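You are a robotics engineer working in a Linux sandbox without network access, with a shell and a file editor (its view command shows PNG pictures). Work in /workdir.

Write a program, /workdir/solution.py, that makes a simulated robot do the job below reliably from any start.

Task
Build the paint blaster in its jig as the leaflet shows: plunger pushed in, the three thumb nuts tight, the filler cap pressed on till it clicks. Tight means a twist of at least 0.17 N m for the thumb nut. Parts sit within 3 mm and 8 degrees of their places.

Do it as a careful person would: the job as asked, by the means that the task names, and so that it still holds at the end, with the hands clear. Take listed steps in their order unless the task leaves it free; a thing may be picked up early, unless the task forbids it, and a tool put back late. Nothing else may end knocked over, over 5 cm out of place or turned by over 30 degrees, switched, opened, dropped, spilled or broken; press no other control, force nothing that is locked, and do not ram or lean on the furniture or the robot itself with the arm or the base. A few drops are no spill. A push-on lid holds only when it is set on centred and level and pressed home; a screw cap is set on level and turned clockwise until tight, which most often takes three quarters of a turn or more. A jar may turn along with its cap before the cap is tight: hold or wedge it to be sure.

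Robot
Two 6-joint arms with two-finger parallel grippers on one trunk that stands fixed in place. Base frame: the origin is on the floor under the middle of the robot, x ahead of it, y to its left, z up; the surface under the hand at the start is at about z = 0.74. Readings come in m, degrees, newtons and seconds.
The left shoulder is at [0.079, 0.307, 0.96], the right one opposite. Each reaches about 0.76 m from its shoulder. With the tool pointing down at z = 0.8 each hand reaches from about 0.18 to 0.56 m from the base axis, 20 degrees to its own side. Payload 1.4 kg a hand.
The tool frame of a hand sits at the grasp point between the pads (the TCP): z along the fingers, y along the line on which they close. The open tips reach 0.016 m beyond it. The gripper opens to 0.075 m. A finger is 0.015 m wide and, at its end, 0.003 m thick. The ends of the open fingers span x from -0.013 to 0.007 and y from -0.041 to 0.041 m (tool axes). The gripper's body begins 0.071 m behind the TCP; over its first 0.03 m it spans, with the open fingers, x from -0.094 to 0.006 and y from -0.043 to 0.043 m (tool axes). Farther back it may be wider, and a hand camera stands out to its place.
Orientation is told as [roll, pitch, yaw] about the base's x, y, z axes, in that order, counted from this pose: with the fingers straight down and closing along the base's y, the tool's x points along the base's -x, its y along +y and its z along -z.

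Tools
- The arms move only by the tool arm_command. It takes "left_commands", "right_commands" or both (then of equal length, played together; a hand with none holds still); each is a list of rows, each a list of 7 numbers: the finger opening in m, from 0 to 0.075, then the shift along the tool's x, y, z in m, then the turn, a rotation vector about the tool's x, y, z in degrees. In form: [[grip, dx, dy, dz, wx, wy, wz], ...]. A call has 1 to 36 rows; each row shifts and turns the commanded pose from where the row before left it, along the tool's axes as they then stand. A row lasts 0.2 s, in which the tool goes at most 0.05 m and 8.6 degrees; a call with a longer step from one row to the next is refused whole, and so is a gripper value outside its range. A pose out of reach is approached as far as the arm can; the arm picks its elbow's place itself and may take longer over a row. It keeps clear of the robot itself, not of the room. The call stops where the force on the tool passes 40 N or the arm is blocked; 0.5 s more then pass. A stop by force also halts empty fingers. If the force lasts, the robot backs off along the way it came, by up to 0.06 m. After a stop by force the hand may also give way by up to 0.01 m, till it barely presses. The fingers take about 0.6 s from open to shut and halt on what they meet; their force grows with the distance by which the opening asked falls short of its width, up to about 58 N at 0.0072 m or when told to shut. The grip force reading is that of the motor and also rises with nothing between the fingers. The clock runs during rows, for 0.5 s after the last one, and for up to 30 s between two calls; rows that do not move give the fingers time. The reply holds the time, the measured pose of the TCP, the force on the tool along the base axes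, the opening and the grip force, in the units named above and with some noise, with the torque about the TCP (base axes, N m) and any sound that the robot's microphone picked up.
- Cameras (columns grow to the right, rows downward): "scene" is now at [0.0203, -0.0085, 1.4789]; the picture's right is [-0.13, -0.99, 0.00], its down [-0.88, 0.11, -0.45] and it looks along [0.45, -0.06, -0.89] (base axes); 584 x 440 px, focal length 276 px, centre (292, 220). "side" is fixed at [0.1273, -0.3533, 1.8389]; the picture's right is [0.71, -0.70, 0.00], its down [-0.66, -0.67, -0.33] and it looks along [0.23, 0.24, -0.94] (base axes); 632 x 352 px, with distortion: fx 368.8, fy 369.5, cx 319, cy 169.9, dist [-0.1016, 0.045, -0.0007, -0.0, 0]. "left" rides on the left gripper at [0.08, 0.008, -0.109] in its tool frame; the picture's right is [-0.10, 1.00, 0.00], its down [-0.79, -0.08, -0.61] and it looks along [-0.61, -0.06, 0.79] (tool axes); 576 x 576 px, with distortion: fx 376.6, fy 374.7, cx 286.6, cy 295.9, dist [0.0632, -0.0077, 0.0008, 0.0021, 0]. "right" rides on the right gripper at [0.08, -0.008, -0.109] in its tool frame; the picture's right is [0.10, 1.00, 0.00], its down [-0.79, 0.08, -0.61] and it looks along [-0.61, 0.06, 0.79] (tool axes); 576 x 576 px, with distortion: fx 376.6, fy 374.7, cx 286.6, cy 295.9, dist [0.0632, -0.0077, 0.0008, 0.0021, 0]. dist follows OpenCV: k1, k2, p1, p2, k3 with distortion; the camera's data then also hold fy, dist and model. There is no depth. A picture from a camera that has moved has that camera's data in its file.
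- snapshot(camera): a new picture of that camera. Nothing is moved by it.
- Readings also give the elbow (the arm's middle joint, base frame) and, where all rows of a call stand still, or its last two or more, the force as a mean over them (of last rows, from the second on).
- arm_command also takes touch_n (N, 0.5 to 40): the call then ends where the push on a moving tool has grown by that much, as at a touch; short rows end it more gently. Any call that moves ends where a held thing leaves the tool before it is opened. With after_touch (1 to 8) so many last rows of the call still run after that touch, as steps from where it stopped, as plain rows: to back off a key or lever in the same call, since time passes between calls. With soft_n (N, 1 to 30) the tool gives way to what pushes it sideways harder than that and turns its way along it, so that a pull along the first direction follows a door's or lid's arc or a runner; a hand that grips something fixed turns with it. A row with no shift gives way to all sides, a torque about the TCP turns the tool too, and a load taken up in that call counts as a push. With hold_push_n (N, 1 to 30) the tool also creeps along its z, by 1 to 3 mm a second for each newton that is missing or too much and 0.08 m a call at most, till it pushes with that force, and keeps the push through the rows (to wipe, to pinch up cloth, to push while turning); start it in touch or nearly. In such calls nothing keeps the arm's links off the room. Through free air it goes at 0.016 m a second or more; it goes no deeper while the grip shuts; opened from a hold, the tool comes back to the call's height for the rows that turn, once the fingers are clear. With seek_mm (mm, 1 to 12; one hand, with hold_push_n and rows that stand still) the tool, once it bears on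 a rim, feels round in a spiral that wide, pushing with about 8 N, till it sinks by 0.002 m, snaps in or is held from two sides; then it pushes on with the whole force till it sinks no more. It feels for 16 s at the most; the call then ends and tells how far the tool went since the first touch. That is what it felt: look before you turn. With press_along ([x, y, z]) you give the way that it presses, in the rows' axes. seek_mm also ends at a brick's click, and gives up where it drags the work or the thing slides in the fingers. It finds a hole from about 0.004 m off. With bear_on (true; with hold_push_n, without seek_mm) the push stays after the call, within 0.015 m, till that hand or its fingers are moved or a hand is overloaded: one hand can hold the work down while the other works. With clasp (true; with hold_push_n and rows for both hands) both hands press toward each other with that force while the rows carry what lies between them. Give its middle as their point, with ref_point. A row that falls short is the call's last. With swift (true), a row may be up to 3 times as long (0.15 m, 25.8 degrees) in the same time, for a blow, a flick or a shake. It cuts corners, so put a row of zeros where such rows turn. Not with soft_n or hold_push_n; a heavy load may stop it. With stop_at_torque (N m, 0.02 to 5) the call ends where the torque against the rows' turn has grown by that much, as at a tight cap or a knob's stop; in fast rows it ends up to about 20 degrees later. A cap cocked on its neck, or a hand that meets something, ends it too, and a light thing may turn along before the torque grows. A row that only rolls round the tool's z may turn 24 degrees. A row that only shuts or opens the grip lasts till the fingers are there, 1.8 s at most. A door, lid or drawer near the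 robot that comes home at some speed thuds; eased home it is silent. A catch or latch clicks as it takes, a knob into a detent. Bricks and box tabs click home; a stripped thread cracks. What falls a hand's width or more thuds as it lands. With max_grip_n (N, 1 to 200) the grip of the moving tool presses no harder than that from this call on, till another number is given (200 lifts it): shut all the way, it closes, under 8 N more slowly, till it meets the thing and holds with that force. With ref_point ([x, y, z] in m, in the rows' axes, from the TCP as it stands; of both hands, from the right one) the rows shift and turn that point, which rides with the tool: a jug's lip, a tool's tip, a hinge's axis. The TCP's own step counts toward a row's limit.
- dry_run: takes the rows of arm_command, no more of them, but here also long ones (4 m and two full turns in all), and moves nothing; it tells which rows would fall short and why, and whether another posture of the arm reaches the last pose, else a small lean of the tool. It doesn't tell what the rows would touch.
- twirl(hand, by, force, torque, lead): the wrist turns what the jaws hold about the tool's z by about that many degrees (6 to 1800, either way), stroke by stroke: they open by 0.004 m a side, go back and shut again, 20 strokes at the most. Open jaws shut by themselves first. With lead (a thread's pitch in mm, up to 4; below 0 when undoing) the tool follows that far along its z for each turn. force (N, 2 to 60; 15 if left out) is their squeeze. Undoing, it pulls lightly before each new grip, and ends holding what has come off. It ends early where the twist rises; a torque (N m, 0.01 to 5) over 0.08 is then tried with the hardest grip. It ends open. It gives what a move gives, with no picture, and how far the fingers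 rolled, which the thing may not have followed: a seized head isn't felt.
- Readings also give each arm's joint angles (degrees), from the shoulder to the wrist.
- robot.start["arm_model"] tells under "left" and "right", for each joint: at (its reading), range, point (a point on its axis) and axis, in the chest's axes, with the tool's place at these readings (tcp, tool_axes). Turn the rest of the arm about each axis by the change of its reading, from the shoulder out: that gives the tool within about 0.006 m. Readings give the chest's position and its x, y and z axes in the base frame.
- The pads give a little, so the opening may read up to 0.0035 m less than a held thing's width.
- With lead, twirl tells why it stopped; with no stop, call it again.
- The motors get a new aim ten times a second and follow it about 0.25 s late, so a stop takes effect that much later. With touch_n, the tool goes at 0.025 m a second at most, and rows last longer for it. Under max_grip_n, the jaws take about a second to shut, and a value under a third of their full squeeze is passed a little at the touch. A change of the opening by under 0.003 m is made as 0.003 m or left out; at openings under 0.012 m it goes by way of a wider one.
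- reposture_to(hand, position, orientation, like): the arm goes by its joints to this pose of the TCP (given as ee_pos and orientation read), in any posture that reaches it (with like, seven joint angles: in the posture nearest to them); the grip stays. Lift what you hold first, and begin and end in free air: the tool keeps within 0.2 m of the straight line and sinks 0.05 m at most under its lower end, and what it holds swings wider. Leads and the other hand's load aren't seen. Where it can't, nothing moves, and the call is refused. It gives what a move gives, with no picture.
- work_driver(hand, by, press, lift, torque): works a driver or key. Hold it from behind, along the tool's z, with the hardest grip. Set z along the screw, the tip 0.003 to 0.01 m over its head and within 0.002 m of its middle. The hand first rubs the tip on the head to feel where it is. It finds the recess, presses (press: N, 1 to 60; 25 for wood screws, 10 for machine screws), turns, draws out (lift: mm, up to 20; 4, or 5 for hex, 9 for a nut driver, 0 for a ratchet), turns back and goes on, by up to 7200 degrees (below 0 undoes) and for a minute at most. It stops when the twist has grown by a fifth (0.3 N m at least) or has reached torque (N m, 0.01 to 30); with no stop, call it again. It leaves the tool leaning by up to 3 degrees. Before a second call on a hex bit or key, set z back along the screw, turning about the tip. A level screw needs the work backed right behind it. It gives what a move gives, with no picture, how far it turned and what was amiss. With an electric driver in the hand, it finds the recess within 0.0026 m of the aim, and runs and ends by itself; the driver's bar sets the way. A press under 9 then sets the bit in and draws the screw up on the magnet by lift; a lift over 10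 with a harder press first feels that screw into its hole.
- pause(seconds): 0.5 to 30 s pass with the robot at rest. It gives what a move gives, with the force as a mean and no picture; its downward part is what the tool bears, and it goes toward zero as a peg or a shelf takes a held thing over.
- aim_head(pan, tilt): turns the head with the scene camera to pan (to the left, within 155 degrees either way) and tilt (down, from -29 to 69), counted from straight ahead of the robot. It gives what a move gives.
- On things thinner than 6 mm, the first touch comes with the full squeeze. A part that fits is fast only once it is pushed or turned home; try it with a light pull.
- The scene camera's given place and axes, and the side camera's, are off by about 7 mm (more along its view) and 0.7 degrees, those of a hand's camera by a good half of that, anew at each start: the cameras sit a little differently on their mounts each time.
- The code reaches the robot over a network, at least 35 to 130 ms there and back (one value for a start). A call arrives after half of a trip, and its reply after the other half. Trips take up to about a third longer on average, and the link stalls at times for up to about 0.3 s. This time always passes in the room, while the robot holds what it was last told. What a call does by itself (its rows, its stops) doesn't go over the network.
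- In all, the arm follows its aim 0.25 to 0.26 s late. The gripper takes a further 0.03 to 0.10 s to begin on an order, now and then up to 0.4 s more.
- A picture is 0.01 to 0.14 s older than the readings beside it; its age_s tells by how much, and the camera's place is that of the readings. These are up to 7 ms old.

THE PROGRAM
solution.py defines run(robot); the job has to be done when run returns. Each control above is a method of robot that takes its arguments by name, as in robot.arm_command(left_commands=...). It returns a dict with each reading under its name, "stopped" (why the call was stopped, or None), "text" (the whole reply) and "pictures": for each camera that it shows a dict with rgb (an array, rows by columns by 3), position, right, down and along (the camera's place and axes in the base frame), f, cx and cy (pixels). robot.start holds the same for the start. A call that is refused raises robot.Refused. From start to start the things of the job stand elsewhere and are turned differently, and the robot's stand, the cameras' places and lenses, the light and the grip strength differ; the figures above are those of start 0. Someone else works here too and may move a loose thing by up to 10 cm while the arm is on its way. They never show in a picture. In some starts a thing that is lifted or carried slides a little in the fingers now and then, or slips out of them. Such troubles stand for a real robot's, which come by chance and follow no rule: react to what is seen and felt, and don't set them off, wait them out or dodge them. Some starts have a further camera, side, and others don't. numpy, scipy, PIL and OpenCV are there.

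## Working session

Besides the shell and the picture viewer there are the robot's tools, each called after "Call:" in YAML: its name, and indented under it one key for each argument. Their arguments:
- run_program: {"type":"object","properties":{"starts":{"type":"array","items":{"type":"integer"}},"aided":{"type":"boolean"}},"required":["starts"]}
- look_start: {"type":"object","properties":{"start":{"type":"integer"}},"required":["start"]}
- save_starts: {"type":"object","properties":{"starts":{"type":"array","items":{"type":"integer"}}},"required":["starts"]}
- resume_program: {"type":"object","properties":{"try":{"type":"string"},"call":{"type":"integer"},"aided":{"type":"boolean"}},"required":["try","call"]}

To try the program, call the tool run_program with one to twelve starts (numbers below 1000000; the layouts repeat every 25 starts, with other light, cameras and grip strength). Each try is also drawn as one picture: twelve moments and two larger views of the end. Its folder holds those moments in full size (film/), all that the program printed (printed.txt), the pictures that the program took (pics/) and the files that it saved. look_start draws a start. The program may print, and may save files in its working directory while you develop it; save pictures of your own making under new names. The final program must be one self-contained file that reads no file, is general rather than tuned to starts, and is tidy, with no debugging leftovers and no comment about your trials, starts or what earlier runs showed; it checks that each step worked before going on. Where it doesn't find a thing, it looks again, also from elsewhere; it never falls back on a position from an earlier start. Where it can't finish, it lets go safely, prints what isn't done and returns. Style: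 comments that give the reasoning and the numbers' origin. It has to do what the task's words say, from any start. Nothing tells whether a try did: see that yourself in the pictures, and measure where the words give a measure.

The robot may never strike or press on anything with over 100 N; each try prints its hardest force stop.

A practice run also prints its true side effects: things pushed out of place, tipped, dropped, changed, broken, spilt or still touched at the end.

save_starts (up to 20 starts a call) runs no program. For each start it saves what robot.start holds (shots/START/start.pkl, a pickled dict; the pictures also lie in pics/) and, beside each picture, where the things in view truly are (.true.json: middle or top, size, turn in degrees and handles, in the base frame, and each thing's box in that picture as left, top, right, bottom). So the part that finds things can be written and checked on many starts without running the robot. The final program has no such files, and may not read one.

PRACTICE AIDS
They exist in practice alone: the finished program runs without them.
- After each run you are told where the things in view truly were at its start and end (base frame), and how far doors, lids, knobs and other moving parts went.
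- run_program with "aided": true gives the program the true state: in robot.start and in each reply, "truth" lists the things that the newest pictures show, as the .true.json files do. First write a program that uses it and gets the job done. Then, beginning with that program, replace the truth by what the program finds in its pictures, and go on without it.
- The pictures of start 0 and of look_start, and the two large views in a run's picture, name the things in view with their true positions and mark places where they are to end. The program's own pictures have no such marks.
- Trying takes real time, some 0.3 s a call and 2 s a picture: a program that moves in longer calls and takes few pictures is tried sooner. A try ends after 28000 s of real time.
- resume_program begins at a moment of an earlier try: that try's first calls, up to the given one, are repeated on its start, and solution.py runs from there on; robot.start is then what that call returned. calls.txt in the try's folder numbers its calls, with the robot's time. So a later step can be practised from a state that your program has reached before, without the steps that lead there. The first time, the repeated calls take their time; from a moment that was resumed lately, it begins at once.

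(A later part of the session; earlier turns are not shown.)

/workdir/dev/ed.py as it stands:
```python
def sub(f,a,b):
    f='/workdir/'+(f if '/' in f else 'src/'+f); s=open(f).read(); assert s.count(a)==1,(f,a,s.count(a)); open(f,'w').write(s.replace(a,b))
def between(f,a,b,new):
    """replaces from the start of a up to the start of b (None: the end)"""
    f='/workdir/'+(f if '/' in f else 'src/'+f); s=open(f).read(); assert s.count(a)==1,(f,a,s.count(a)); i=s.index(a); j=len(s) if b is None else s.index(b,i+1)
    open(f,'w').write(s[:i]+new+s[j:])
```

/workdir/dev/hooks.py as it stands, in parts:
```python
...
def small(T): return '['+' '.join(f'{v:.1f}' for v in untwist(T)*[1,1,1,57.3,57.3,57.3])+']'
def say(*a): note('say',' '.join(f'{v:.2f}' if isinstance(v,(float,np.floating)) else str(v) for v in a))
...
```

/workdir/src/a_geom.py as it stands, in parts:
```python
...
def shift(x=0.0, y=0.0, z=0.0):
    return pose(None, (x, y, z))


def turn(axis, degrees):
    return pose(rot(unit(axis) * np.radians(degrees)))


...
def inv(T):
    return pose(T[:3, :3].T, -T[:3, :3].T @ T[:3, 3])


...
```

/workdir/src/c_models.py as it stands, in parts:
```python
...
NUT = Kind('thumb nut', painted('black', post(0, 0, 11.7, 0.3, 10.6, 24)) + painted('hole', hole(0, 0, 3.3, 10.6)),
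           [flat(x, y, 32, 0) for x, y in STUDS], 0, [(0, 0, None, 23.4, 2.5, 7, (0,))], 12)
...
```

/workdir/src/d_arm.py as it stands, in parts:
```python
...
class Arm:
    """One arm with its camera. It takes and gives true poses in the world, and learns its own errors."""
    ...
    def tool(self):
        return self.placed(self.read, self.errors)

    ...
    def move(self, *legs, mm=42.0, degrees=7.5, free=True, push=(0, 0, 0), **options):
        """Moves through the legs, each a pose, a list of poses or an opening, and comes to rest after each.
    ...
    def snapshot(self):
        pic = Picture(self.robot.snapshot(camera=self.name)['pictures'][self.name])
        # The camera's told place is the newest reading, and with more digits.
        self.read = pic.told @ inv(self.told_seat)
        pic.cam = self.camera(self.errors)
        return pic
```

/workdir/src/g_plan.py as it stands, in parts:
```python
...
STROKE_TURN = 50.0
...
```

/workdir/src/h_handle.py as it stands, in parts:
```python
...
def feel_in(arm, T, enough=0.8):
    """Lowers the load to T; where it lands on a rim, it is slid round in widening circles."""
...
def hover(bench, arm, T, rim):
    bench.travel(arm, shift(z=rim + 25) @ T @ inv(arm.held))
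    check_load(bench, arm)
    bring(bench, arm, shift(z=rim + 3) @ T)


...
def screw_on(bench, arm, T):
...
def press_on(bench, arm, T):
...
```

```bash
cd /workdir; cat src/g_plan.py src/h_handle.py
```

```text
# ---------------------------------------------------------------------------------------------
# Planning grasps. Pointing down, a hand reaches only 490 mm from its foot, and parts lie up to
# 700 away; so the fingers may lean about the line on which they close, which leaves the pads flat.
# ---------------------------------------------------------------------------------------------
LEANS = (0, 10, 20, 28, 35, 41, 46, -12, -24)
# The plunger is lowered into the muzzle's notch with its tip 5 mm short of the cylinder.
STROKE = 48.0
STROKE_TURN = 50.0


class Grasp:
    """A way to hold a part: T is the tool's pose in the part's frame."""

    def __init__(self, kind, grip, yaw, lean, along):
        x, y, _, self.width, tips, bear, _ = grip
        self.kind, self.lean = kind, lean
        T = tool_at((0, 0, 0), 0, lean)
        pad = apply(T, [(u, 0, z) for z in np.arange(16, -9, -1.0)
                        for u in np.arange(6, np.interp(-z, (-16, 8), (-4.9, -26.7)), -1.0)])
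        bearing = pad[pad[:, 2] - pad[:, 2].min() < 2 * (bear - tips)]
        self.T = flat(x, y, tips, yaw) @ shift(along - bearing[:, 0].mean(), 0, -pad[:, 2].min()) @ T
        self.cost = (lean / 32) ** 2 + abs(along) / 40 + 0.3 * kind.grips.index(grip) + 0.2 * (lean < 0)

    def hand(self, T, spare):
        """The hand on a part at T, opened by `spare` mm more than the part is wide."""
        return hand_shape(round(min(self.width + spare, WIDE))), T @ self.T


@functools.cache
def grasps_of(kind):
    """The grasps in which the open fingers touch no other piece of the part, nor the camera the table."""
    grasps = [Grasp(kind, grip, yaw, lean, along) for grip in kind.grips for lean in LEANS for along in grip[6]
              for yaw in ([0] if grip[2] is None else [grip[2] - 90, grip[2] + 90])]
    return [g for g in grasps if clearance(g.hand(np.eye(4), 6), [(kind.shape, np.eye(4))]) >= 1
            and lowest([(hand_shape(0, 'body wrist'), g.T)]) > 10]


def strain(arm, T):
    """A cost for working at each of the poses and 60 mm above it; infinite out of reach."""
    slack = np.minimum(arm.slack(T), arm.slack(shift(z=60) @ T))
    return np.where(slack < 0, np.inf, 1.5 * np.maximum(0.0, 1 - slack / 14) ** 2)


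def room_for(bench, hand, part):
    # The leaflet and the robot's plate are known less well than the parts.
    return min(clearance(hand, bench.bodies(but=part)), clearance(hand, bench.furniture) - 9)


class Hold:
    """An arm with a grasp on a part at T, and how much wider than the part the fingers may open there."""

    def __init__(self, arm, grasp, T, spare, cost):
        self.arm, self.grasp, self.T, self.spare, self.cost = arm, grasp, T, spare, cost


def stations(kind):
    """The poses that a part passes in the jig, seen from its seat; it is lowered to the first."""
    if kind is PLUNGER:
        return np.array([shift(STROKE), np.eye(4)])
    if kind is NUT:
        return np.array([turn(Z, a * STROKE_TURN) for a in (0, -0.5, 0.5)])
    return np.eye(4)[None]


def holds(bench, part, T, seated=False, among=None):
    """The cheapest hold on the part at T for each pair of arm and grasp that has one."""
    kind, found = part.kind, {}
    path = stations(kind) if seated else np.eye(4)[None]
    turned = np.array([T @ turn(Z, a) for a in range(0, 360, kind.period or 15)])
    for arm, grasp in [(a, g) for a in bench.arms for g in grasps_of(kind)] if among is None else among:
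        costs, best = strain(arm, turned[:, None] @ path @ grasp.T).max(1), np.inf
        for k in np.argsort(costs):
            # In the jig the fingers only have to let go; on the table they need room for error.
            for extra, spare, need in [(0, 4, 0)] if seated else [(0, 22, 4), (0.3, 14, 3), (0.7, 9, 1)]:
                if costs[k] + extra < best:
                    room = min(room_for(bench, grasp.hand(S, spare), part) for S in turned[k] @ path)
                    cost = costs[k] + extra + max(0, 3 - room) / 4
                    if room >= need and cost < best:
                        best, found[arm, grasp] = cost, Hold(arm, grasp, turned[k], spare, cost)
    return found


def free_spots(bench, part):
    """Places on the table with room round them."""
    spots = apply(bench.jig, [(x, y, -BOARD) for x in range(-400, 621, 20) for y in range(-150, 231, 20)])
    edge = (apply(inv(bench.jig), spots)[:, :2] - TOP[0]).min(1)
    room = np.min([-shape.depth_of(apply(inv(T), spots + (0, 0, 4)))
                   for shape, T in bench.bodies(but=part) + bench.furniture[1:]] + [edge + 10], axis=0)
    return spots[room > 0.6 * part.kind.shape.radius + 22]


def staging(bench, part, takings, seatings):
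    """The cheapest way to lay the part down where it can be taken for its seat: (cost, taking, laying)."""
    kind, plans = part.kind, []
    level = inv(flat(*part.middle[:2], TABLE, yaw_of(part.T))) @ part.T
    turns = np.array([turn(Z, a) for a in range(0, 360, 20)])
    spots = np.array([shift(*spot) for spot in free_spots(bench, part)]).reshape(-1, 1, 4, 4)
    places = spots @ turns @ level
    way = np.linalg.norm(spots[..., :3, 3] - part.middle, axis=-1) / 1500
    ends = sorted(seatings.values(), key=lambda h: h.cost + h.grasp.cost)[:4]
    for first in sorted(takings.values(), key=lambda h: h.cost + h.grasp.cost)[:4]:
        lay = strain(first.arm, places @ inv(part.T) @ first.T @ first.grasp.T) + way
        for end in ends:
            retake = strain(end.arm, places @ end.grasp.T)
            costs = lay + (retake if kind.period else retake.min(1, keepdims=True))
            costs = costs + first.cost + first.grasp.cost / 2 + end.cost + end.grasp.cost
            plans += [(costs.flat[k], first, end, places.reshape(-1, 4, 4)[k]) for k in np.argsort(costs, None)[:60]]
    best = None
    for cost, first, end, T in sorted(plans, key=lambda p: p[0]):
        if cost > (best[0] - 0.1 if best else 1e6):
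            break
        laid = T @ inv(part.T) @ first.T
        if (clearance((kind.shape, T), bench.bodies(but=part)) >= 13
                and room_for(bench, first.grasp.hand(laid, 14), part) >= 4):
            for then in holds(bench, part, T, among=[(end.arm, end.grasp)]).values():
                if best is None or cost + then.cost < best[0]:
                    best = cost + then.cost, first, Hold(first.arm, first.grasp, laid, 14, 0)
    return best


def plan(bench, part, seat):
    """The next taking of the part, where it is set down, and whether that is its seat."""
    seatings = holds(bench, part, seat, seated=True)
    if not seatings:
        raise Failed(f'no hand can set the {part.kind.name} in its place')
    takings = holds(bench, part, part.T)
    plans = [(takings[key].cost + end.cost + end.grasp.cost, takings[key], end)
             for key, end in seatings.items() if key in takings]
    direct = min(plans, key=lambda p: p[0], default=(np.inf,))
    # Laying a part down and taking it again is worth about as much as a lean of 35 degrees.
    if direct[0] > min(h.cost + h.grasp.cost for h in seatings.values()) + 1.2:
        staged = staging(bench, part, takings, seatings)
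        if staged and staged[0] + 1.0 < direct[0]:
            return *staged[1:], False
    if not plans:
        raise Failed(f'the {part.kind.name} is out of reach')
    return *direct[1:], True
# ---------------------------------------------------------------------------------------------
# Taking and setting down. The arms yield by about 2.5 mm to a newton, so a few mm of overtravel
# are a light touch, and a part finds its way down a lead-in by itself.
# ---------------------------------------------------------------------------------------------
def take(bench, part, hold):
    """Takes the part off the table. Its pose in the tool frame is kept as arm.held."""
    arm, grasp, kind = hold.arm, hold.grasp, part.kind
    G = inv(part.T) @ hold.T @ grasp.T
    arm.opening = min(grasp.width + hold.spare, WIDE)
    bench.travel(arm, shift(z=60) @ part.T @ G)
    for rise, reach in ((22, 12), (0, 4)):
        pic = bench.look(arm)
        fit = refit(bench, pic, part, reach)
        say('take', kind.name, rise, fit.score, small(inv(part.T) @ fit.T))  # dev
        if fit.score < 0.3:
            raise Again(f'the {kind.name} is not where it was')
        part.T = lying(kind, fit.T)
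        if rise:
            arm.move(shift(z=rise) @ part.T @ G)
    goal, fingers = part.T @ G, hand_shape(round(arm.width), 'fingers roots body')
    down = shift(z=TABLE - lowest([(fingers, goal)])) @ goal
    # A touch on the table tells the hand's height ten times better than the pictures do.
    if clearance((fingers, down), bench.bodies()) >= 2:
        arm.move(shift(z=-6) @ down, mm=5, free=False)
        say('F', arm.force)  # dev
        arm.touched(TABLE)
    for _ in range(3):
        arm.move(goal, mm=10)
        say('at', small(inv(goal) @ arm.tool))  # dev
        if abs(arm.tool[2, 3] - goal[2, 3]) < 1:
            break
    arm.fingers(0, max_grip_n=kind.squeeze)
    say('width', arm.width, grasp.width)  # dev
    if abs(arm.width - grasp.width + 1) > 4:
        raise Again(f'the fingers missed the {kind.name}')
    # The fingers centre and square the part between them; along the pads it stays where it lay.
    error = untwist(inv(arm.tool) @ goal) * (1, 0, 1, 0.5, 1, 0.5)
    arm.load, arm.held = part, twist(error) @ inv(grasp.T)
    arm.move(shift(z=30) @ arm.tool)
    check_load(bench, arm, fresh=True)


def check_load(bench, arm, fresh=False):
    """Sees how the load lies in the fingers.

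    One camera can't tell a shift along its line of sight, so the height and the pitch are kept
    as they were on the table. Later views replace the first only if the load has plainly slid.
    """
    pic = bench.look(arm)
    part, tool = arm.load, pic.cam @ inv(arm.seat())
    frame = flat(*tool[:3, 3], yaw_of(tool @ turn(Z, 90)) + 90)
    others = [pic.hand] + bench.bodies(but=part)
    near, wide = (Fit(pic, part.kind.shape, tool @ arm.held, spread_of((mm, 0.7, 0.03), (0.3, 0.05, 1.5)), reach, others, frame)
                  for mm, reach in ((1.5, 3.5), (6, 16)))
    say('held', near.score, small(inv(frame) @ near.T @ inv(tool @ arm.held) @ frame), wide.score, small(inv(frame) @ wide.T @ inv(tool @ arm.held) @ frame), arm.width, pic.fixed)  # dev
    fit = wide if wide.score > near.score + 0.1 else near
    if fit.score > 0.3 and (fresh or fit is wide):
        arm.held = inv(tool) @ fit.T
    part.T = tool @ arm.held


def bring(bench, arm, T):
    """Brings the load to T by sight."""
    for _ in range(3):
        arm.move(T @ inv(arm.held), mm=10)
        check_load(bench, arm)
        say('off', small(inv(T) @ arm.load.T))  # dev
        if np.linalg.norm((arm.load.T - T)[:2, 3]) < 1.0:
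            break


def feel_in(arm, T, enough=0.8):
    """Lowers the load to T; where it lands on a rim, it is slid round in widening circles."""
    def height():
        return (arm.tool @ arm.held)[2, 3] - T[2, 3]

    radii, goal = [2, 3.5, 5, 6.5, 8], T @ inv(arm.held)
    while height() > enough:
        before = height()
        arm.move(shift(z=max(before - 6, -3)) @ goal, mm=2.5, free=False)
        say('down', small(inv(T) @ arm.tool @ arm.held), arm.force)  # dev
        if height() > max(before - 1.5, enough):
            if not radii:
                break
            radius, level = radii.pop(0), shift(z=height() - 1) @ goal
            ring = [shift(radius * np.cos(a), radius * np.sin(a)) @ level for a in np.arange(15) * np.pi / 6]
            arm.move(ring + [level], mm=2.5, push=-1.5 * Z)
            say('ring', radius, small(inv(T) @ arm.tool @ arm.held), arm.force)  # dev
    return height()


def hover(bench, arm, T, rim):
    bench.travel(arm, shift(z=rim + 25) @ T @ inv(arm.held))
    check_load(bench, arm)
    bring(bench, arm, shift(z=rim + 3) @ T)


def let_go(arm, spare):
    arm.move(arm.tool, free=False)
    arm.fingers(arm.width + spare + 1)
    arm.load = None
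    arm.move(shift(z=45) @ arm.tool)


def lay_down(bench, part, hold):
    arm = hold.arm
    bench.travel(arm, shift(z=15) @ hold.T @ inv(arm.held))
    arm.move(hold.T @ inv(arm.held), mm=6, push=-2 * Z)
    say('laid', small(inv(hold.T) @ arm.tool @ arm.held), arm.force)  # dev
    part.T = lying(part.kind, arm.tool @ arm.held)
    let_go(arm, hold.spare)


def drop_in(bench, arm, T):
    hover(bench, arm, T, arm.load.kind.rim)
    height = feel_in(arm, T)
    arm.move(shift(z=height - 1) @ T @ inv(arm.held), push=-5 * Z)
    say('push', small(inv(T) @ arm.tool @ arm.held), arm.force)  # dev


def slide_in(bench, arm, T):
    """The plunger is laid into the muzzle's notch, which guides it into the bore."""
    hover(bench, arm, T @ shift(STROKE), PLUNGER.rim)
    feel_in(arm, T @ shift(STROKE), 0.5)
    for _ in range(14):
        left = (inv(T) @ arm.tool @ arm.held)[0, 3]
        arm.move(T @ shift(max(left - 10, -8)) @ inv(arm.held), mm=3, free=False)
        say('slide', small(inv(T) @ arm.tool @ arm.held), arm.force)  # dev
        if left < 0.5:
            break
    check_load(bench, arm)
    for force in (4, 8, 12):
        left = (inv(T) @ arm.tool @ arm.held)[0, 3]
        arm.move(T @ shift(left) @ inv(arm.held), push=-force * T[:3, 0])
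        say('shove', force, small(inv(T) @ arm.tool @ arm.held), arm.force)  # dev


def screw_on(bench, arm, T):
    T = T @ turn(Z, STROKE_TURN / 2)
    hover(bench, arm, T, NUT.rim)
    arm.move(shift(z=NUT.rim - 3) @ T @ inv(arm.held), mm=2.5, free=False)
    for k in range(24):
        z = (arm.tool @ arm.held)[2, 3] - T[2, 3]
        say('nut', k, small(inv(T) @ arm.tool @ arm.held), arm.force, arm.moment)  # dev
        arc = [shift(z=z) @ T @ turn(Z, a) @ inv(arm.held) for a in np.linspace(0, -STROKE_TURN, 8)]
        arm.move(arc, push=-2 * Z)
        say('   end', small(inv(T) @ arm.tool @ arm.held), arm.force, arm.moment)  # dev
        if k % 3 == 0:
            arm.snapshot()
        z = (arm.tool @ arm.held)[2, 3] - T[2, 3]
        arc = [shift(z=z) @ T @ turn(Z, a) @ inv(arm.held) for a in np.linspace(0, -STROKE_TURN, 8)]
        arm.move(arc[-1], free=False)
        arm.fingers(arm.width + 9)
        arm.move(arc[::-1])
        arm.fingers(0, max_grip_n=12)


def press_on(bench, arm, T):
    hover(bench, arm, T, CAP.rim)
    height = feel_in(arm, T, 4)
    for force in (5, 10, 15, 20, 25, 30):
        arm.move(shift(z=height) @ T @ inv(arm.held), push=-force * Z)
        say('press', force, small(inv(T) @ arm.tool @ arm.held), arm.force)  # dev
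        if 'click' in arm.text:
            break


def set_in(bench, part, hold):
    arm, kind, T = hold.arm, part.kind, hold.T
    {PLUNGER: slide_in, NUT: screw_on, CAP: press_on}.get(kind, drop_in)(bench, arm, T)
    check_load(bench, arm)
    say('pressed', small(inv(T) @ part.T))  # dev
    let_go(arm, hold.spare)
    part.seated, part.T = True, T
    pic = bench.look(arm)
    fit = Fit(pic, kind.shape, T, spread_of((3, 3, 0.3), (2, 2, 4)), 11, [pic.hand] + bench.bodies(but=part))
    say('RESULT', kind.name, fit.score, small(inv(T) @ fit.T))  # dev


def install(bench, part, seat):
    for _ in range(3):
        first, end, home = plan(bench, part, seat)
        say('PLAN', part.kind.name, first.arm.name, first.grasp.lean, home)  # dev
        for arm in bench.arms:
            if arm is not first.arm:
                bench.park(arm)
        take(bench, part, first)
        if home:
            return set_in(bench, part, end)
        lay_down(bench, part, end)
```

```bash
cd /workdir; for f in dev/build.py dev/hooks.py dev/x_try.py dev/x_survey.py dev/t4.py dev/t5.py dev/lib.py dev/p.py dev/tr.py dev/truth.py dev/ed.py; do echo "#### $f"; cat $f; done
```

```text
#### dev/build.py
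"""build.py [final] | build.py x_file.py [run tag]  (the state kept under that tag in that run is embedded)"""
import glob,sys,re,pickle,base64
src=[open(f).read().rstrip('\n') for f in sorted(glob.glob('/workdir/src/*.py'))]
if sys.argv[1:]==['final']: src=[re.sub(r'(?m)^.*# dev\n?','',s).rstrip('\n') for s in src]
else:
    src+=[open('/workdir/dev/'+f).read() for f in ('hooks.py',sys.argv[1])]
    S={}
    for a in sys.argv[2:]:
        run,tag=a.split(':'); run=glob.glob(f'/workdir/runs/{run}*')[0]
        l=[l for l in pickle.load(open(f'{run}/log.pkl','rb')) if l[2]=='state' and str(l[3])==tag][0]
        print('resume',run.split('/')[-1],'call',l[1]); S[a]=(l[1],l[3],l[4])
    if S: src.append(f"STATE=_pk.loads(_b64.b64decode({base64.b64encode(pickle.dumps(S))!r}))")
open('/workdir/solution.py','w').write('\n\n\n'.join(src)+'\n')
#### dev/hooks.py
# dev only: logging
import pickle as _pk, time as _tm, base64 as _b64, traceback as _tb
LOG=[]; CUR={'n':0,'t0':_tm.process_time()}
class Log:
    def __init__(s,robot): s.r=robot; s.start=robot.start; s.Refused=robot.Refused
    def __getattr__(s,n):
        f=getattr(s.r,n)
        def g(**k):
            CUR['n']+=1
            r=f(**k)
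            for p in (r.get('pictures') or {}).values(): p['call']=CUR['n']
            LOG.append(('call',CUR['n'],n,k,{a:b for a,b in r.items() if a!='pictures'}))
            if r.get('truth'): CUR['truth']=r['truth']
            return r
        return g
_pi=Picture.__init__
def _pinit(self,data): _pi(self,data); self.call=data.get('call',0)
Picture.__init__=_pinit
SHAPES={id(k.shape):k.name for k in ORDER+[REST]}; SHAPES[id(JIG)]='jig'
_fi=Fit.__init__
def _finit(self,pic,shape,T,*a,**k):
    _fi(self,pic,shape,T,*a,**k)
    if id(shape) in SHAPES and k.get('most')!=250: note('fit',pic.call,SHAPES[id(shape)],pic.cam,T,self.T,self.score,self.clear,self.length)
Fit.__init__=_finit
def note(*a): LOG.append(('note',CUR['n'])+a)
def small(T): return '['+' '.join(f'{v:.1f}' for v in untwist(T)*[1,1,1,57.3,57.3,57.3])+']'
def say(*a): note('say',' '.join(f'{v:.2f}' if isinstance(v,(float,np.floating)) else str(v) for v in a))
def save(): _pk.dump(LOG,open('log.pkl','wb')); print('calls',CUR['n'],'cpu',round(_tm.process_time()-CUR['t0']))
KINDS={k.name:k for k in ORDER+[REST]}
def keep_state(b,tag):
    note('state',tag,dict(jig=b.jig,leaf=b.furniture[1][1],parts=[(p.kind.name,p.T,p.score,p.seated) for p in b.parts],
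        arms=[{k:(b.parts.index(v) if isinstance(v,Part) else v) for k,v in vars(a).items() if k!='robot'} for a in b.arms]))
def restore(robot,s):
    b=Bench.__new__(Bench); b.robot=robot; b.jig=s['jig']; b.furniture=[(PLATFORM,np.eye(4)),(LEAFLET,s['leaf'])]; b.parts=[]; b.arms=[]
    for n,T,sc,se in s['parts']: p=Part(KINDS[n],T,sc); p.seated=se; b.parts.append(p)
    for d in s['arms']:
        a=Arm.__new__(Arm); vars(a).update(d); a.robot=robot; b.arms.append(a)
        if a.load is not None: a.load=b.parts[a.load]
    return b
TRUE={'pump cylinder':CYLINDER,'blaster plunger':PLUNGER,'valve block':VALVE,'blaster barrel':BARREL,'nozzle':NOZZLE,'blaster trigger':TRIGGER,'trigger spring':SPRING,'air chamber':CHAMBER,'blaster tank':TANK,'blaster cover':COVER,'filler cap':CAP,'thumb nut':NUT,'plunger rest':REST}
OFF={VALVE:(-2.4,0),TRIGGER:(-1,9.5),TANK:(0,5.2),COVER:(-103.5,5)}
def parts_from_truth(b,t):
    S=[x for x in t if 'shell' in x['name']][0]['centre']
    M=b.jig@inv(flat(S[0]*1000,S[1]*1000,748,-90)@shift(-103.5,5,0))
    for x in t:
        k=TRUE.get(x['name'])
        if k:
            T=M@flat(x['centre'][0]*1000,x['centre'][1]*1000,740,x['yaw'])@shift(*OFF.get(k,(0,0)))
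            if k is PLUNGER: T=T@shift(z=x['centre'][2]*1000-740)@turn(Y,-4.5)@shift(z=-11)
            b.parts.append(Part(k,T))
STATE=None
np.set_printoptions(precision=2,suppress=True,linewidth=170)
#### dev/x_try.py
def begin(robot):
    if STATE:
        here=np.r_[robot.start['left_ee_pos'],robot.start['right_ee_pos']]*1000
        n,tag,s=min(STATE.values(),key=lambda v:np.abs(np.r_[v[2]['arms'][0]['read'][:3,3],v[2]['arms'][1]['read'][:3,3]]-here).max())
        CUR['n']=n; return restore(robot,s),tag
    b=Bench(robot)
    for a in b.arms: b.park(a)
    b.find_jig()
    t=CUR['truth']+[x for x in robot.start['truth'] if not any(y['name']==x['name'] and np.abs(np.subtract(x['centre'],y['centre'])).max()<.004 for y in CUR['truth'])]
    parts_from_truth(b,t)
    for a in b.arms:
        for d,t in ((400,0),(280,70),(280,-70),(260,0)):
            T=b.view_of(a,apply(b.jig,(105,0,0)),d,[t+k for k in (0,-20,20,-40,40,-70,70)])
            if T is not None:
                try: b.travel(a,T); b.look(a)
                except Again as e: print('survey',e)
        b.park(a)
    return b,0
def run(robot):
    robot=Log(robot)
    try:
        b,i0=begin(robot); i0=10 if i0==14 else i0
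        for i,k in enumerate(ORDER):
            if i<i0 or i not in STEPS: continue
            keep_state(b,i)
            seat=b.jig@k.seats[ORDER[:i].count(k)]
            p=next((p for p in b.parts if p.kind is k and not p.seated),None)
            try: install(b,p,seat)
            except (Again,Failed,AttributeError) as e:
                say('FAILED',k.name,repr(e)); print('FAILED',k.name,repr(e))
                for a in b.arms:
                    if a.tool[2,3]<900: a.load=None; a.fingers(a.width+10); a.move(shift(z=40)@a.tool)
        keep_state(b,14)
        for a in b.arms: b.park(a)
    finally: save()
STEPS=[11,13]
#### dev/x_survey.py
def run(robot):
    robot=Log(robot)
    try:
        b=Bench(robot)
        for a in b.arms: b.park(a)
        b.find_jig(); note('jig',b.jig,b.furniture[1][1])
        for a in b.arms:
            s=a.side
            for x,y,d,t in ((0,0,400,0),(0,0,280,70),(0,0,280,-70),(0,0,260,0),(200,110,360,0),(190,350,380,0),(-40,370,380,0),(-110,130,340,0)):
                T=b.view_of(a,apply(b.jig,(105-s*y,x,0)),d,[t+k for k in (0,-20,20,-40,40,-70,70)])
                if T is None: print('no view',a.name,x,y); continue
                if not b.travel(a,T): print(a.stopped)
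                off=untwist(inv(a.tool)@T)*[1,1,1,57.3,57.3,57.3]
                pic=a.snapshot(); c0=pic.cam
                f=b.fix_camera(a,pic); c1=pic.cam; ok=b.fix(a,pic)
                note('view',a.name,pic.call,a.read,a.width,c1,pic.cam,ok,f.score,a.errors.copy(),T); note('off',a.name,off)
            note('errors',a.name,a.errors.copy(),a.doubt.copy())
            b.park(a)
    finally: save()
#### dev/t4.py
from lib import *
NAMES={'pump cylinder':CYLINDER,'blaster plunger':PLUNGER,'valve block':VALVE,'blaster barrel':BARREL,'nozzle':NOZZLE,'blaster trigger':TRIGGER,'trigger spring':SPRING,'air chamber':CHAMBER,'blaster tank':TANK,'blaster cover':COVER,'filler cap':CAP,'thumb nut':NUT,'plunger rest':REST}
def report(b,t):
    out=[]
    for p in b.parts:
        c=[(np.linalg.norm(x[1][:2]-p.middle[:2]),wrap(yaw_of(p.T)-x[2],p.kind.period or 1e-3)) for x in t if NAMES.get(x[0]) is p.kind]
        d,a=min(c) if c else (-1,0)
        riv=max([r.score for r in b.rivals if r not in b.parts and ((r.kind is p.kind and all(np.linalg.norm(r.middle-q.middle)>10 for q in b.parts if q.kind is p.kind)) or (r.kind is not p.kind and overlap(r,p)))],default=0)
        out.append(f"{p.kind.name.split()[-1][:4]} {p.score:.2f}"+(f"/{riv:.2f}" if riv>.25 else '')+(f" !{d:.0f}mm{a:.0f}d" if d>6 or d<0 or abs(a)>5 else ''))
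    return ' | '.join(out)
if __name__=='__main__':
  for run in sys.argv[1:]:
    b,pics,t=survey_of(run); t0=time.time()
    miss=find_parts(b,pics,ORDER+[REST])
    print(run,round(time.time()-t0),'s',len(b.rivals),'MISS',[k.name for k in miss],report(b,t))
#### dev/t5.py
from t4 import *
from truth import *
OFF={VALVE:(-2.4,0),TRIGGER:(-1,9.5),TANK:(0,5.2),COVER:(-103.5,5)}
def true_bench(s):
    r=type('R',(),{})(); r.start=start(s); b=Bench(r); t=truth(s); S=[x for x in t if 'shell' in x['name']][0]['centre']
    b.jig=flat(S[0]*1000,S[1]*1000,748,-90)@shift(-103.5,5,0); b.furniture.append((LEAFLET,b.jig@flat(105,260,-8,90)))
    for x in t:
        k=NAMES.get(x['name'])
        if k: b.parts.append(Part(k,flat(x['centre'][0]*1000,x['centre'][1]*1000,740,x['yaw'])@shift(*OFF.get(k,(0,0)))))
    return b
if __name__=='__main__':
  for s in eval(sys.argv[1]):
    b=true_bench(s); out=[]; t0=time.time()
    for i,k in enumerate(ORDER):
        seat=b.jig@k.seats[ORDER[:i].count(k)]
        p=next((p for p in b.parts if p.kind is k and not p.seated),None)
        if p is None: p=Part(k,seat); b.parts.append(p); p.seated=True; continue
        o=k.name.split()[-1][:3]+':'
        try:
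            for _ in range(3):
                h,e,direct=plan(b,p,seat); c=h.cost+e.cost
                o+=f"{h.arm.name[0].upper()}{h.grasp.lean}"+(f"({c:.1f})" if c>1.3 else '')+('' if direct else '>')
                p.T=e.T
                if direct: break
        except Failed as e: o+='FAIL '+str(e)[:7]
        p.T=seat; p.seated=True; out.append(o)
    print(s,round(time.time()-t0),' '.join(out),flush=True)
#### dev/lib.py
import glob,json,pickle,sys,time
for _f in sorted(glob.glob('/workdir/src/[a-y]_*.py')): exec(compile(open(_f).read(),_f,'exec'))
np.set_printoptions(precision=2,suppress=True,linewidth=170)
def loadpic(f):
    p=json.load(open(f.replace('.png','.json'))); p['rgb']=cv2.imread(f)[:,:,::-1].copy(); return Picture(p)
def draw(pic,px,col=(0,0,255),sc=3,im=None,gam=0.7):
    if im is None: im=cv2.resize((255*(pic.rgb[:,:,::-1]/255.)**gam).astype(np.uint8),None,fx=sc,fy=sc,interpolation=cv2.INTER_CUBIC)
    for p in px: cv2.circle(im,tuple((((p+0.5)*sc-0.5)*16).round().astype(int).tolist()),12,col,-1,cv2.LINE_AA,4)
    return im
def crop(pic,c,r,sc,px=(),gam=0.7,flip=True):
    M=np.array([[sc,0,(r-c[0])*sc],[0,sc,(r-c[1])*sc]],float); n=int(2*r*sc)
    im=cv2.warpAffine((255*(pic.rgb[:,:,::-1]/255.)**gam).astype(np.uint8),M,(n,n),flags=cv2.INTER_CUBIC)
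    for k,q in enumerate(px):
        for p in q: cv2.circle(im,tuple(((M@np.r_[p,1])*16).round().astype(int).tolist()),11,[(0,0,255),(0,255,0),(255,0,0),(255,0,255)][k%4],-1,cv2.LINE_AA,4)
    return im[::-1,::-1].copy() if flip else im
def tile(ims,cols,f='/workdir/tmp/a.png'):
    h=max(i.shape[0] for i in ims); w=max(i.shape[1] for i in ims)
    ims=[cv2.copyMakeBorder(i,0,h-i.shape[0],0,w-i.shape[1],0) for i in ims]
    while len(ims)%cols: ims.append(np.zeros_like(ims[0]))
    cv2.imwrite(f,np.vstack([np.hstack(ims[i:i+cols]) for i in range(0,len(ims),cols)]))
def rp(prm): return ' '.join(f'{k}={v:.1f}' for k,v in prm.items())
def reading(r,h):
    return pose(Rotation.from_euler('xyz',r[h+'_orientation'],degrees=True).as_matrix()@np.diag([-1,1,-1]),np.array(r[h+'_ee_pos'])*1000)
def bundle2(fn,prm,free,views,Ts,sig,pri=2.0,step=2.0,rough=False):
    """views: dict(pic, g(group), arg, up, keep, mask); Ts: {group: [T, T0, weights]}"""
    m=len(free); G_=list(Ts); N=m+6*len(G_); H=np.zeros((N,N)); b=np.zeros(N); res=[]; cache={}
    for j,g in enumerate(G_):
        ix=np.arange(m+6*j,m+6*j+6); T,T0,pw=Ts[g]; H[ix,ix]+=np.r_[[.02]*3,[20]*3]+pw; b[ix]-=pw*untwist(inv(T0)@T)
    for v in views:
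        arg=v.get('arg',()); 
        if arg not in cache:
            sh=Shape(fn(prm,*arg),step,rough); dV=[]
            for k in free:
                q=dict(prm); q[k]+=0.05; dV.append((np.vstack([s.reshape(-1,3) for s,_ in fn(q,*arg)])-sh.verts)/0.05)
            cache[arg]=sh,np.array(dV).reshape(m,len(sh.verts),3)
        sh,dV=cache[arg]; j=G_.index(v['g']); ix=np.r_[:m,m+6*j:m+6*j+6]; T=Ts[v['g']][0]; pic=v['pic']
        e=Edges(pic,sh,T,v.get('others',()),most=2000)
        if v.get('keep'): e.only(v['keep'](sh.points[e.index]))
        if v.get('outline'): e.only(e.outline)
        if v.get('mask') is not None:
            px=pic.pixels(apply(T,sh.points[e.index])).round().astype(int); e.only(~v['mask'][px[:,1],px[:,0]])
        i=e.index; v['px']=pic.pixels(apply(T,sh.points[i]))
        if len(i)==0: res.append((0,0)); continue
        o,w,G=e.match(T,sig); q=w.mean(); w=w*e.weight; P=sh.points[i]
        f=sh.frac[i][None,:,None]; dP=dV[:,sh.ends[i,0]]*(1-f)+dV[:,sh.ends[i,1]]*f
        J=np.c_[(dP*G).sum(2).T,G,np.cross(P,G)]
        H[np.ix_(ix,ix)]+=J.T@(J*w[:,None]); b[ix]+=J.T@(w*o); res.append((np.sqrt((w*o*o).sum()/max(w.sum(),1e-9)),q))
    H[np.arange(m),np.arange(m)]+=4/pri**2
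    d=np.linalg.solve(H,b)
    for k,x in zip(free,d): prm[k]+=x
    for j,g in enumerate(G_): Ts[g][0]=Ts[g][0]@twist(d[m+6*j:m+6*j+6])
    return np.array(res)
MOUNT={h:pose(square_up(np.array([[s*.0965,.9953,0],[-.7870,s*.0763,-.6122],[-.6093,s*.059,.7907]]).T),(80,-8*s,-109.4)) for h,s in (('left',-1),('right',1))}
def outline(pic,sh,T,others=()): return pic.pixels(apply(T,sh.points[Edges(pic,sh,T,others,2000).index]))
@functools.cache
def runlog(run): return pickle.load(open(f'/workdir/runs/{run}/log.pkl','rb'))
def runpic(run,n,cam=None):
    calls=[l[1] for l in runlog(run) if l[0]=='call' and l[2]=='snapshot']
    fs=sorted(glob.glob(f'/workdir/runs/{run}/pics/*.png'),key=lambda f:int(f.split('/')[-1].split('_')[0]))
    p=loadpic(fs[len(fs)-len(calls)+calls.index(n)])
    if cam is not None: p.cam=cam
    return p
def label(im,t): cv2.putText(im,str(t),(4,16),0,0.5,(0,0,0),3); cv2.putText(im,str(t),(4,16),0,0.5,(255,255,255),1); return im
def whole(pic,px=(),sc=0.6,flip=True): return crop(pic,pic.size/2,pic.size[0]/2,sc,px,flip=flip)
class _R: pass
def survey_of(run):
    from truth import start,truth
    s=int(run.split('start')[1])%25; L=runlog(run); r=_R(); r.start=start(s); b=Bench(r)
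    _,_,_,b.jig,lf=[l for l in L if l[2]=='jig'][0]; b.furniture.append((LEAFLET,lf)); pics=[]
    for a in b.arms:
        a.told_seat=None
        _,_,_,_,a.errors,a.doubt=[l for l in L if l[2]=='errors' and l[3]==a.name][0]
        for l in L:
            if l[2]=='view' and l[3]==a.name:
                p=runpic(run,l[4]); a.read=l[5]; a.told_seat=inv(a.read)@p.told
                p.cam=l[8] if l[9] else a.camera(a.errors*np.r_[np.ones(15),np.zeros(6)]); p.hand=b.hand_in(a,p); p.call=l[4]; pics.append(p)
    t=truth(s); S=[x for x in t if 'shell' in x['name']][0]['centre']
    M=b.jig@inv(flat(S[0]*1000,S[1]*1000,748,-90)@shift(-103.5,5,0))
    return b,pics,[(x['name'],apply(M,np.array(x['centre'])*1000),x['yaw']+yaw_of(M),x['tilt']) for x in t]
def RUN(r): return sorted(glob.glob(f'/workdir/runs/{r}*'))[0].split('/')[-1]
def show(run,calls,r=110,sc=2.0,cols=4,names=None,over=True):
    run=RUN(run); K={k.name:k.shape for k in ORDER+[REST]}; K['jig']=JIG; ims=[]
    for c in calls:
        pic=runpic(run,c); F={}
        for l in runlog(run):
            if l[2]=='fit' and l[3]==c and (names is None or l[4] in names): F[l[4]]=l
        px=[]; mid=pic.size/2
        for n,l in F.items():
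            pic.cam=l[5]; px.append(outline(pic,K[n],l[7])[::2])
            if n!='jig': mid=pic.pixels(apply(l[7],K[n].middle))
        if r>=288: mid=pic.size/2
        ims.append(label(crop(pic,mid,r,sc,px if over else ()),f"{c} "+' '.join(f'{n[:5]} {l[8]:.2f}' for n,l in F.items())))
    tile(ims,min(cols,len(ims)))
def edgeview(pic,sh,T,others=(),c=None,r=288,sc=1.6,gam=0.6,most=1500):
    e=Edges(pic,sh,T,others,most); o,s,_=e.match(T,1.0); px=e.lay(T)[0]
    return crop(pic,pic.size/2 if c is None else c,r,sc,[px[s<0.3],px[s>=0.3]],gam=gam),np.average(s,weights=e.weight)
def lastfit(run,c,name): return [l for l in runlog(run) if l[2]=='fit' and l[3]==c and l[4]==name][-1]
def context(run,c):
    """picture with the camera as predicted before the jig fix, and the bodies that hide the jig"""
    L=runlog(run); K={k.name:k for k in ORDER+[REST]}
    f=[l for l in L if l[2]=='fit' and l[3]==c]; pic=runpic(run,c,f[0][5]); st=[l for l in L if l[2]=='state' and l[1]<c]
    name=[l for l in L if l[0]=='call' and l[1]==c][0][3]['camera']
    w=[l for l in L if l[0]=='call' and l[1]<c and name+'_gripper_width' in l[4]][-1][4][name+'_gripper_width']*1000
    seat=MOUNT[name]; others=[]
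    if st:
        a=st[-1][4]['arms'][name=='right']; seat=a['told_seat']@twist(a['errors'][SEAT])
        others=[(K[n].shape,T) for n,T,_,s in st[-1][4]['parts'] if s]
    pic.hand=hand_shape(round(w),'fingers roots body'),pic.cam@inv(seat); pic.seat=seat; pic.width=w
    p=[l for l in f if l[4]!='jig']
    if p: others.append((K[p[-1][4]].shape,pic.cam@inv(p[-1][5])@p[-1][7]))
    return pic,[pic.hand]+others,f
#### dev/p.py
"""p.py run [from] [to] [regex]: what was said"""
import sys,glob,pickle,re
run=sorted(glob.glob(f'/workdir/runs/{sys.argv[1]}*'))[0]; a=int(sys.argv[2]) if len(sys.argv)>2 else 0; b=int(sys.argv[3]) if len(sys.argv)>3 else 1e9
pat=sys.argv[4] if len(sys.argv)>4 else ''
for l in pickle.load(open(run+'/log.pkl','rb')):
    if not a<=l[1]<=b: continue
    s=None
    if l[0]=='note' and l[2]=='say': s=l[3]
    if l[0]=='call' and l[2]!='snapshot':
        t=[x for x in l[4]['text'].split('\n') if not re.match(r'(time_s|left_|right_|chest|head pan|truth|Truth)',x) and x.strip()]
        if t and (l[4]['stopped'] or any(k in l[3] for k in('hold_push_n','by','stop_at_torque')) or 'ound' in ' '.join(t)): s='>> '+' '.join(t)[:330]
    if s and re.search(pat,s): print(l[1],s)
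#### dev/tr.py
"""tr.py run from to regex: true poses in the blaster's frame at the snapshots"""
import sys,glob,pickle,re,numpy as np
run=sorted(glob.glob(f'/workdir/runs/{sys.argv[1]}*'))[0]; a,b=int(sys.argv[2]),int(sys.argv[3]); S=None
for l in pickle.load(open(run+'/log.pkl','rb')):
    if l[0]!='call' or not l[4].get('truth'): continue
    for x in l[4]['truth']:
        if 'shell' in x['name'] and S is None: S=np.array(x['centre'])*1000
    if a<=l[1]<=b and l[2]=='snapshot':
        o=[f"{x['name'].split()[-1]} ({S[1]+103.5-x['centre'][1]*1000:.1f} {x['centre'][0]*1000-S[0]-5:.1f} {x['centre'][2]*1000-748:.1f} y{x['yaw']+90:.0f} t{x['tilt']:.0f})" for x in l[4]['truth'] if re.search(sys.argv[4],x['name'])]
        print(l[1],' '.join(o))
#### dev/truth.py
import json,glob,pickle,numpy as np
def truth(s):
    out=[]
    for f in sorted(glob.glob(f'/workdir/shots/{s}/pics/*.true.json')):
        for t in json.load(open(f))['things']:
            if not any(o['name']==t['name'] and o['centre']==t['centre'] for o in out): out.append(t)
    return out
def start(s): return pickle.load(open(f'/workdir/shots/{s}/start.pkl','rb'))
#### dev/ed.py
def sub(f,a,b):
    f='/workdir/'+(f if '/' in f else 'src/'+f); s=open(f).read(); assert s.count(a)==1,(f,a,s.count(a)); open(f,'w').write(s.replace(a,b))
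def between(f,a,b,new):
    """replaces from the start of a up to the start of b (None: the end)"""
    f='/workdir/'+(f if '/' in f else 'src/'+f); s=open(f).read(); assert s.count(a)==1,(f,a,s.count(a)); i=s.index(a); j=len(s) if b is None else s.index(b,i+1)
    open(f,'w').write(s[:i]+new+s[j:])
```

```bash
cd /workdir; ls runs; python dev/p.py 020 314 420 | head -90
```

```text
002_start1
004_start0
005_start0
006_start0
007_start0
008_start1
008_start10
009_start10
009_start4
010_start10
011_start4
012_start0
012_start3
013_start26
013_start27
013_start30
013_start34
013_start37
013_start39
013_start41
013_start44
014_start5
015_start5
015_start8
016_start5
016_start8
017_start13
018_start13
019_start13
020_start13
314 PLAN thumb nut left 28 True
316 take thumb nut 22 0.69 [1.4 0.3 0.1 0.1 0.1 1.6]
318 take thumb nut 0 0.65 [-0.0 -0.0 0.0 -0.1 -0.1 1.3]
319 F [0.8 0.3 1.7]
319 touched 0.17
320 at [-2.2 2.1 -0.9 -0.0 -0.1 -0.2]
321 at [0.6 -0.7 1.2 -0.0 -0.2 0.0]
322 at [-0.7 -0.8 -0.4 -0.0 0.1 0.1]
323 width 23.80 23.40
325 held 0.64 [-2.2 -0.2 0.0 0.0 0.0 -0.1] 0.64 [-2.2 -0.2 0.0 0.0 0.0 -0.1] 23.80 True
327 held 0.63 [0.0 0.0 0.0 0.0 0.0 -0.1] 0.63 [0.0 0.0 0.0 0.0 0.0 -0.1] 23.80 True
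329 held 0.55 [0.0 0.0 0.0 0.0 0.0 -0.1] 0.54 [0.0 0.0 0.0 0.0 0.0 -0.1] 23.80 True
329 off [0.6 2.0 2.3 -0.0 -0.1 0.2]
331 held 0.50 [-0.0 -0.0 0.0 0.0 0.0 -0.2] 0.50 [-0.0 -0.0 0.0 0.0 0.0 -0.2] 23.80 True
331 off [-0.1 1.4 -0.5 0.2 0.4 -0.1]
333 held 0.54 [-0.0 -0.1 0.0 0.0 0.0 -0.2] 0.54 [-0.0 -0.1 0.0 0.0 0.0 -0.2] 23.80 True
333 off [1.1 1.0 0.5 0.2 -0.0 0.2]
334 nut 0 [1.5 0.6 11.5 0.2 -0.3 0.1] [0.1 0.3 1.3] [ 0.06 -0.01  0.01]
335    end [-0.0 -2.6 8.0 -0.6 -0.3 -49.9] [-2.1  1.2  0.1] [-0.02 -0.05  0.08]
340 nut 1 [1.3 -0.5 9.5 0.3 -0.3 -0.2] [-0.6 -0.2  0.2] [ 0.01  0.02 -0.02]
341    end [0.7 -2.2 9.2 -0.9 -0.5 -49.9] [ 1.8 -0.9  2.1] [0.04 0.05 0.03]
345 nut 2 [-1.6 -0.3 6.2 -0.1 0.3 0.1] [ 0.   0.7 -0.3] [-0.02 -0.02  0.04]
346    end [-0.7 -1.3 5.6 -0.4 -0.1 -49.8] [ 2.7 -0.8  1.8] [-0.06  0.01 -0.06]
350 nut 3 [0.5 -0.4 5.7 0.3 -0.1 0.1] [1.  0.  1.1] [0.   0.03 0.01]
351    end [0.3 -2.5 5.9 -0.5 -0.4 -49.9] [ 3.8 -2.8  0.6] [-0.04  0.01  0.  ]
356 nut 4 [0.2 0.9 5.6 -0.2 -0.0 0.1] [ 0.1 -0.5 -0.1] [-0.01 -0.03  0.01]
357    end [0.3 -1.0 5.6 -0.3 -0.2 -50.0] [ 1.5 -1.6  1.9] [-0.02  0.01  0.06]
361 nut 5 [-0.2 -0.4 5.8 0.2 0.1 0.1] [ 1.3 -0.5 -0.2] [-0.01  0.02  0.  ]
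362    end [-0.2 -2.7 5.1 -0.6 -0.4 -49.7] [-2.6  1.2  1.7] [-0.06 -0.04 -0.01]
366 nut 6 [1.4 -0.0 6.9 -0.0 -0.3 -0.0] [-0.2  0.1  1. ] [ 0.04  0.01 -0.02]
367    end [0.4 -1.4 6.3 -0.9 -0.6 -49.9] [ 2.  -0.6  3. ] [-0.03  0.05  0.04]
372 nut 7 [-0.5 0.9 4.5 -0.1 -0.1 0.1] [ 0.7 -0.4 -0.4] [ 0.01 -0.04 -0.01]
373    end [-0.3 -0.9 4.2 -0.2 -0.2 -50.1] [-2.1  1.4  0.2] [-0.1  -0.05  0.01]
377 nut 8 [0.2 -0.9 3.3 -0.1 0.0 0.0] [0.6 0.2 0.1] [ 0.    0.04 -0.01]
378    end [-0.4 -2.8 2.8 -0.6 -0.2 -49.8] [-3.6  3.3  0.3] [-0.15 -0.04  0.  ]
382 nut 9 [-0.5 0.3 3.5 -0.1 -0.1 0.3] [-1.3  0.7  0.5] [ 0.   -0.02  0.03]
383    end [-0.0 -1.6 3.6 -0.3 0.0 -50.2] [ 5.2 -3.4  0.8] [-0.01  0.05  0.06]
388 nut 10 [-0.1 -0.3 2.6 -0.1 0.4 0.2] [-0.2  1.  -0.2] [-0.02 -0.03  0.  ]
389    end [-0.2 -1.4 2.3 -0.5 -0.1 -49.9] [ 2.  -1.2  1.7] [0.   0.01 0.02]
393 nut 11 [0.2 -0.4 3.5 -0.2 -0.0 0.2] [0.2 0.5 0.2] [ 0.    0.01 -0.02]
394    end [-0.4 -0.1 3.5 -0.4 -0.3 -49.6] [ 3.7 -3.   0.9] [0.06 0.04 0.06]
398 nut 12 [0.2 1.3 4.0 0.2 -0.1 -0.0] [-0.4 -0.3  0.7] [ 0.01  0.05 -0.04]
399    end [-0.1 -1.9 3.1 -0.5 0.1 -49.7] [-4.3  3.1 -0.1] [-0.16 -0.18  0.02]
404 nut 13 [1.4 -0.4 4.1 0.2 -0.3 0.1] [-0.4 -0.1 -0.2] [0.02 0.   0.03]
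405    end [0.2 -1.8 3.6 -0.6 -0.6 -49.8] [ 0.1 -1.   1.4] [-0.01  0.02  0.02]
409 nut 14 [0.3 0.5 4.6 -0.0 -0.3 -0.0] [-0.5  1.  -0.1] [ 0.   -0.04 -0.07]
410    end [0.2 -1.3 4.3 -0.6 -0.5 -49.8] [ 1.  -0.9  2.3] [0.04 0.08 0.  ]
414 nut 15 [-0.7 0.5 2.9 -0.1 0.0 0.0] [-1.3 -0.3  0.8] [-0.05 -0.03 -0.03]
415    end [-0.8 -0.9 2.9 -0.2 0.1 -49.9] [ 0.8 -0.5  0.6] [-0.02 -0.04  0.02]
420 nut 16 [-1.0 0.2 1.8 0.1 0.2 0.2] [ 0.7 -0.8  0.7] [0.05 0.   0.02]
```

View /workdir/start0/pics/000_scene.png

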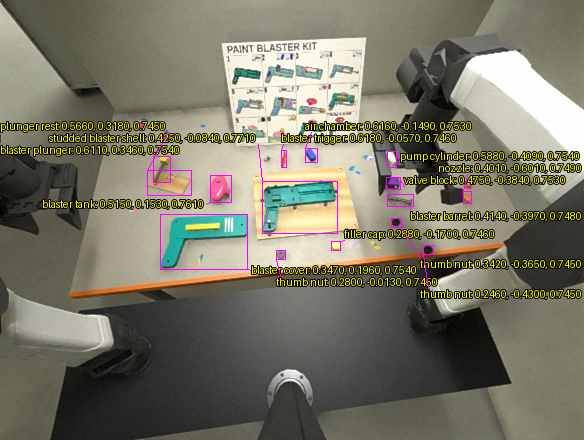

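```bash
cd /workdir/dev; cat > /workdir/tmp/e1.py <<'EOF'
import sys; sys.path.insert(0,'/workdir/dev')
from ed import *
sub('g_plan.py',"STROKE_TURN = 50.0","SWING = 60.0")
sub('g_plan.py',"np.array([turn(Z, a * STROKE_TURN) for a in (0, -0.5, 0.5)])","np.array([turn(Z, a) for a in np.linspace(SWING, -SWING, 5)])")
between('h_handle.py',"def screw_on(","def press_on(",'''def screw_on(bench, arm, T):
    def arc(z, start, end):
        return [shift(z=z) @ T @ turn(Z, a) @ inv(arm.held) for a in np.linspace(start, end, 13)]

    def twist_felt():
        return -(arm.moment + np.cross(arm.tool[:3, 3] - T[:3, 3], arm.force) / 1000)[2] * SIGN

    top = shift(z=9) @ T @ turn(Z, SWING)
    hover(bench, arm, top, NUT.rim - 9)
    feel_in(arm, top, 2)
    arm.move(arc(8, SWING, -SWING), push=-2 * Z)
    say('first', small(inv(T) @ arm.tool @ arm.held), arm.force, arm.moment)  # dev
    before = arm.tool
    arm.move(before, push=4 * Z)
    say('pull', small(inv(T) @ arm.tool @ arm.held), arm.force, arm.moment)  # dev
    arm.move(before, free=False)
    wide = NUT.grips[0][3] + 14
    for k in range(40):
        arm.move(wide, arc(1, -SWING, SWING), 0, arc(1, SWING, -SWING), degrees=24, free=False, swift=True, max_grip_n=10)
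        say('nut', k, small(inv(T) @ arm.tool @ arm.held), arm.force, arm.moment, twist_felt(), arm.width)  # dev
        if k % 4 == 0 or abs(twist_felt()) > 0.12:
            arm.snapshot()
        if k > 15 and abs(twist_felt()) > 0.14:
            break
    for grip in (10, 14, 20, 28, 40, 58):
        arm.move(wide, arc(1, -SWING, SWING), 0, degrees=24, free=False, swift=True, max_grip_n=grip)
        for a in range(60, -60, -30):
            arm.move(arc(1, a, a - 30), free=False)
            say('grip', grip, small(inv(T) @ arm.tool @ arm.held), arm.force, arm.moment, twist_felt(), arm.width, arm.heard)  # dev
        arm.snapshot()


SIGN = -1


''')
sub('dev/hooks.py',"a=Arm.__new__(Arm); vars(a).update(d);","a=Arm.__new__(Arm); a.heard=''; a.grasp=None; vars(a).update(d);")
sub('dev/x_try.py',"STEPS=[11,13]","STEPS=[11]")
EOF
python /workdir/tmp/e1.py; cd /workdir; python dev/build.py x_try.py 019:14
```

```text
resume 019_start13 call 314
```

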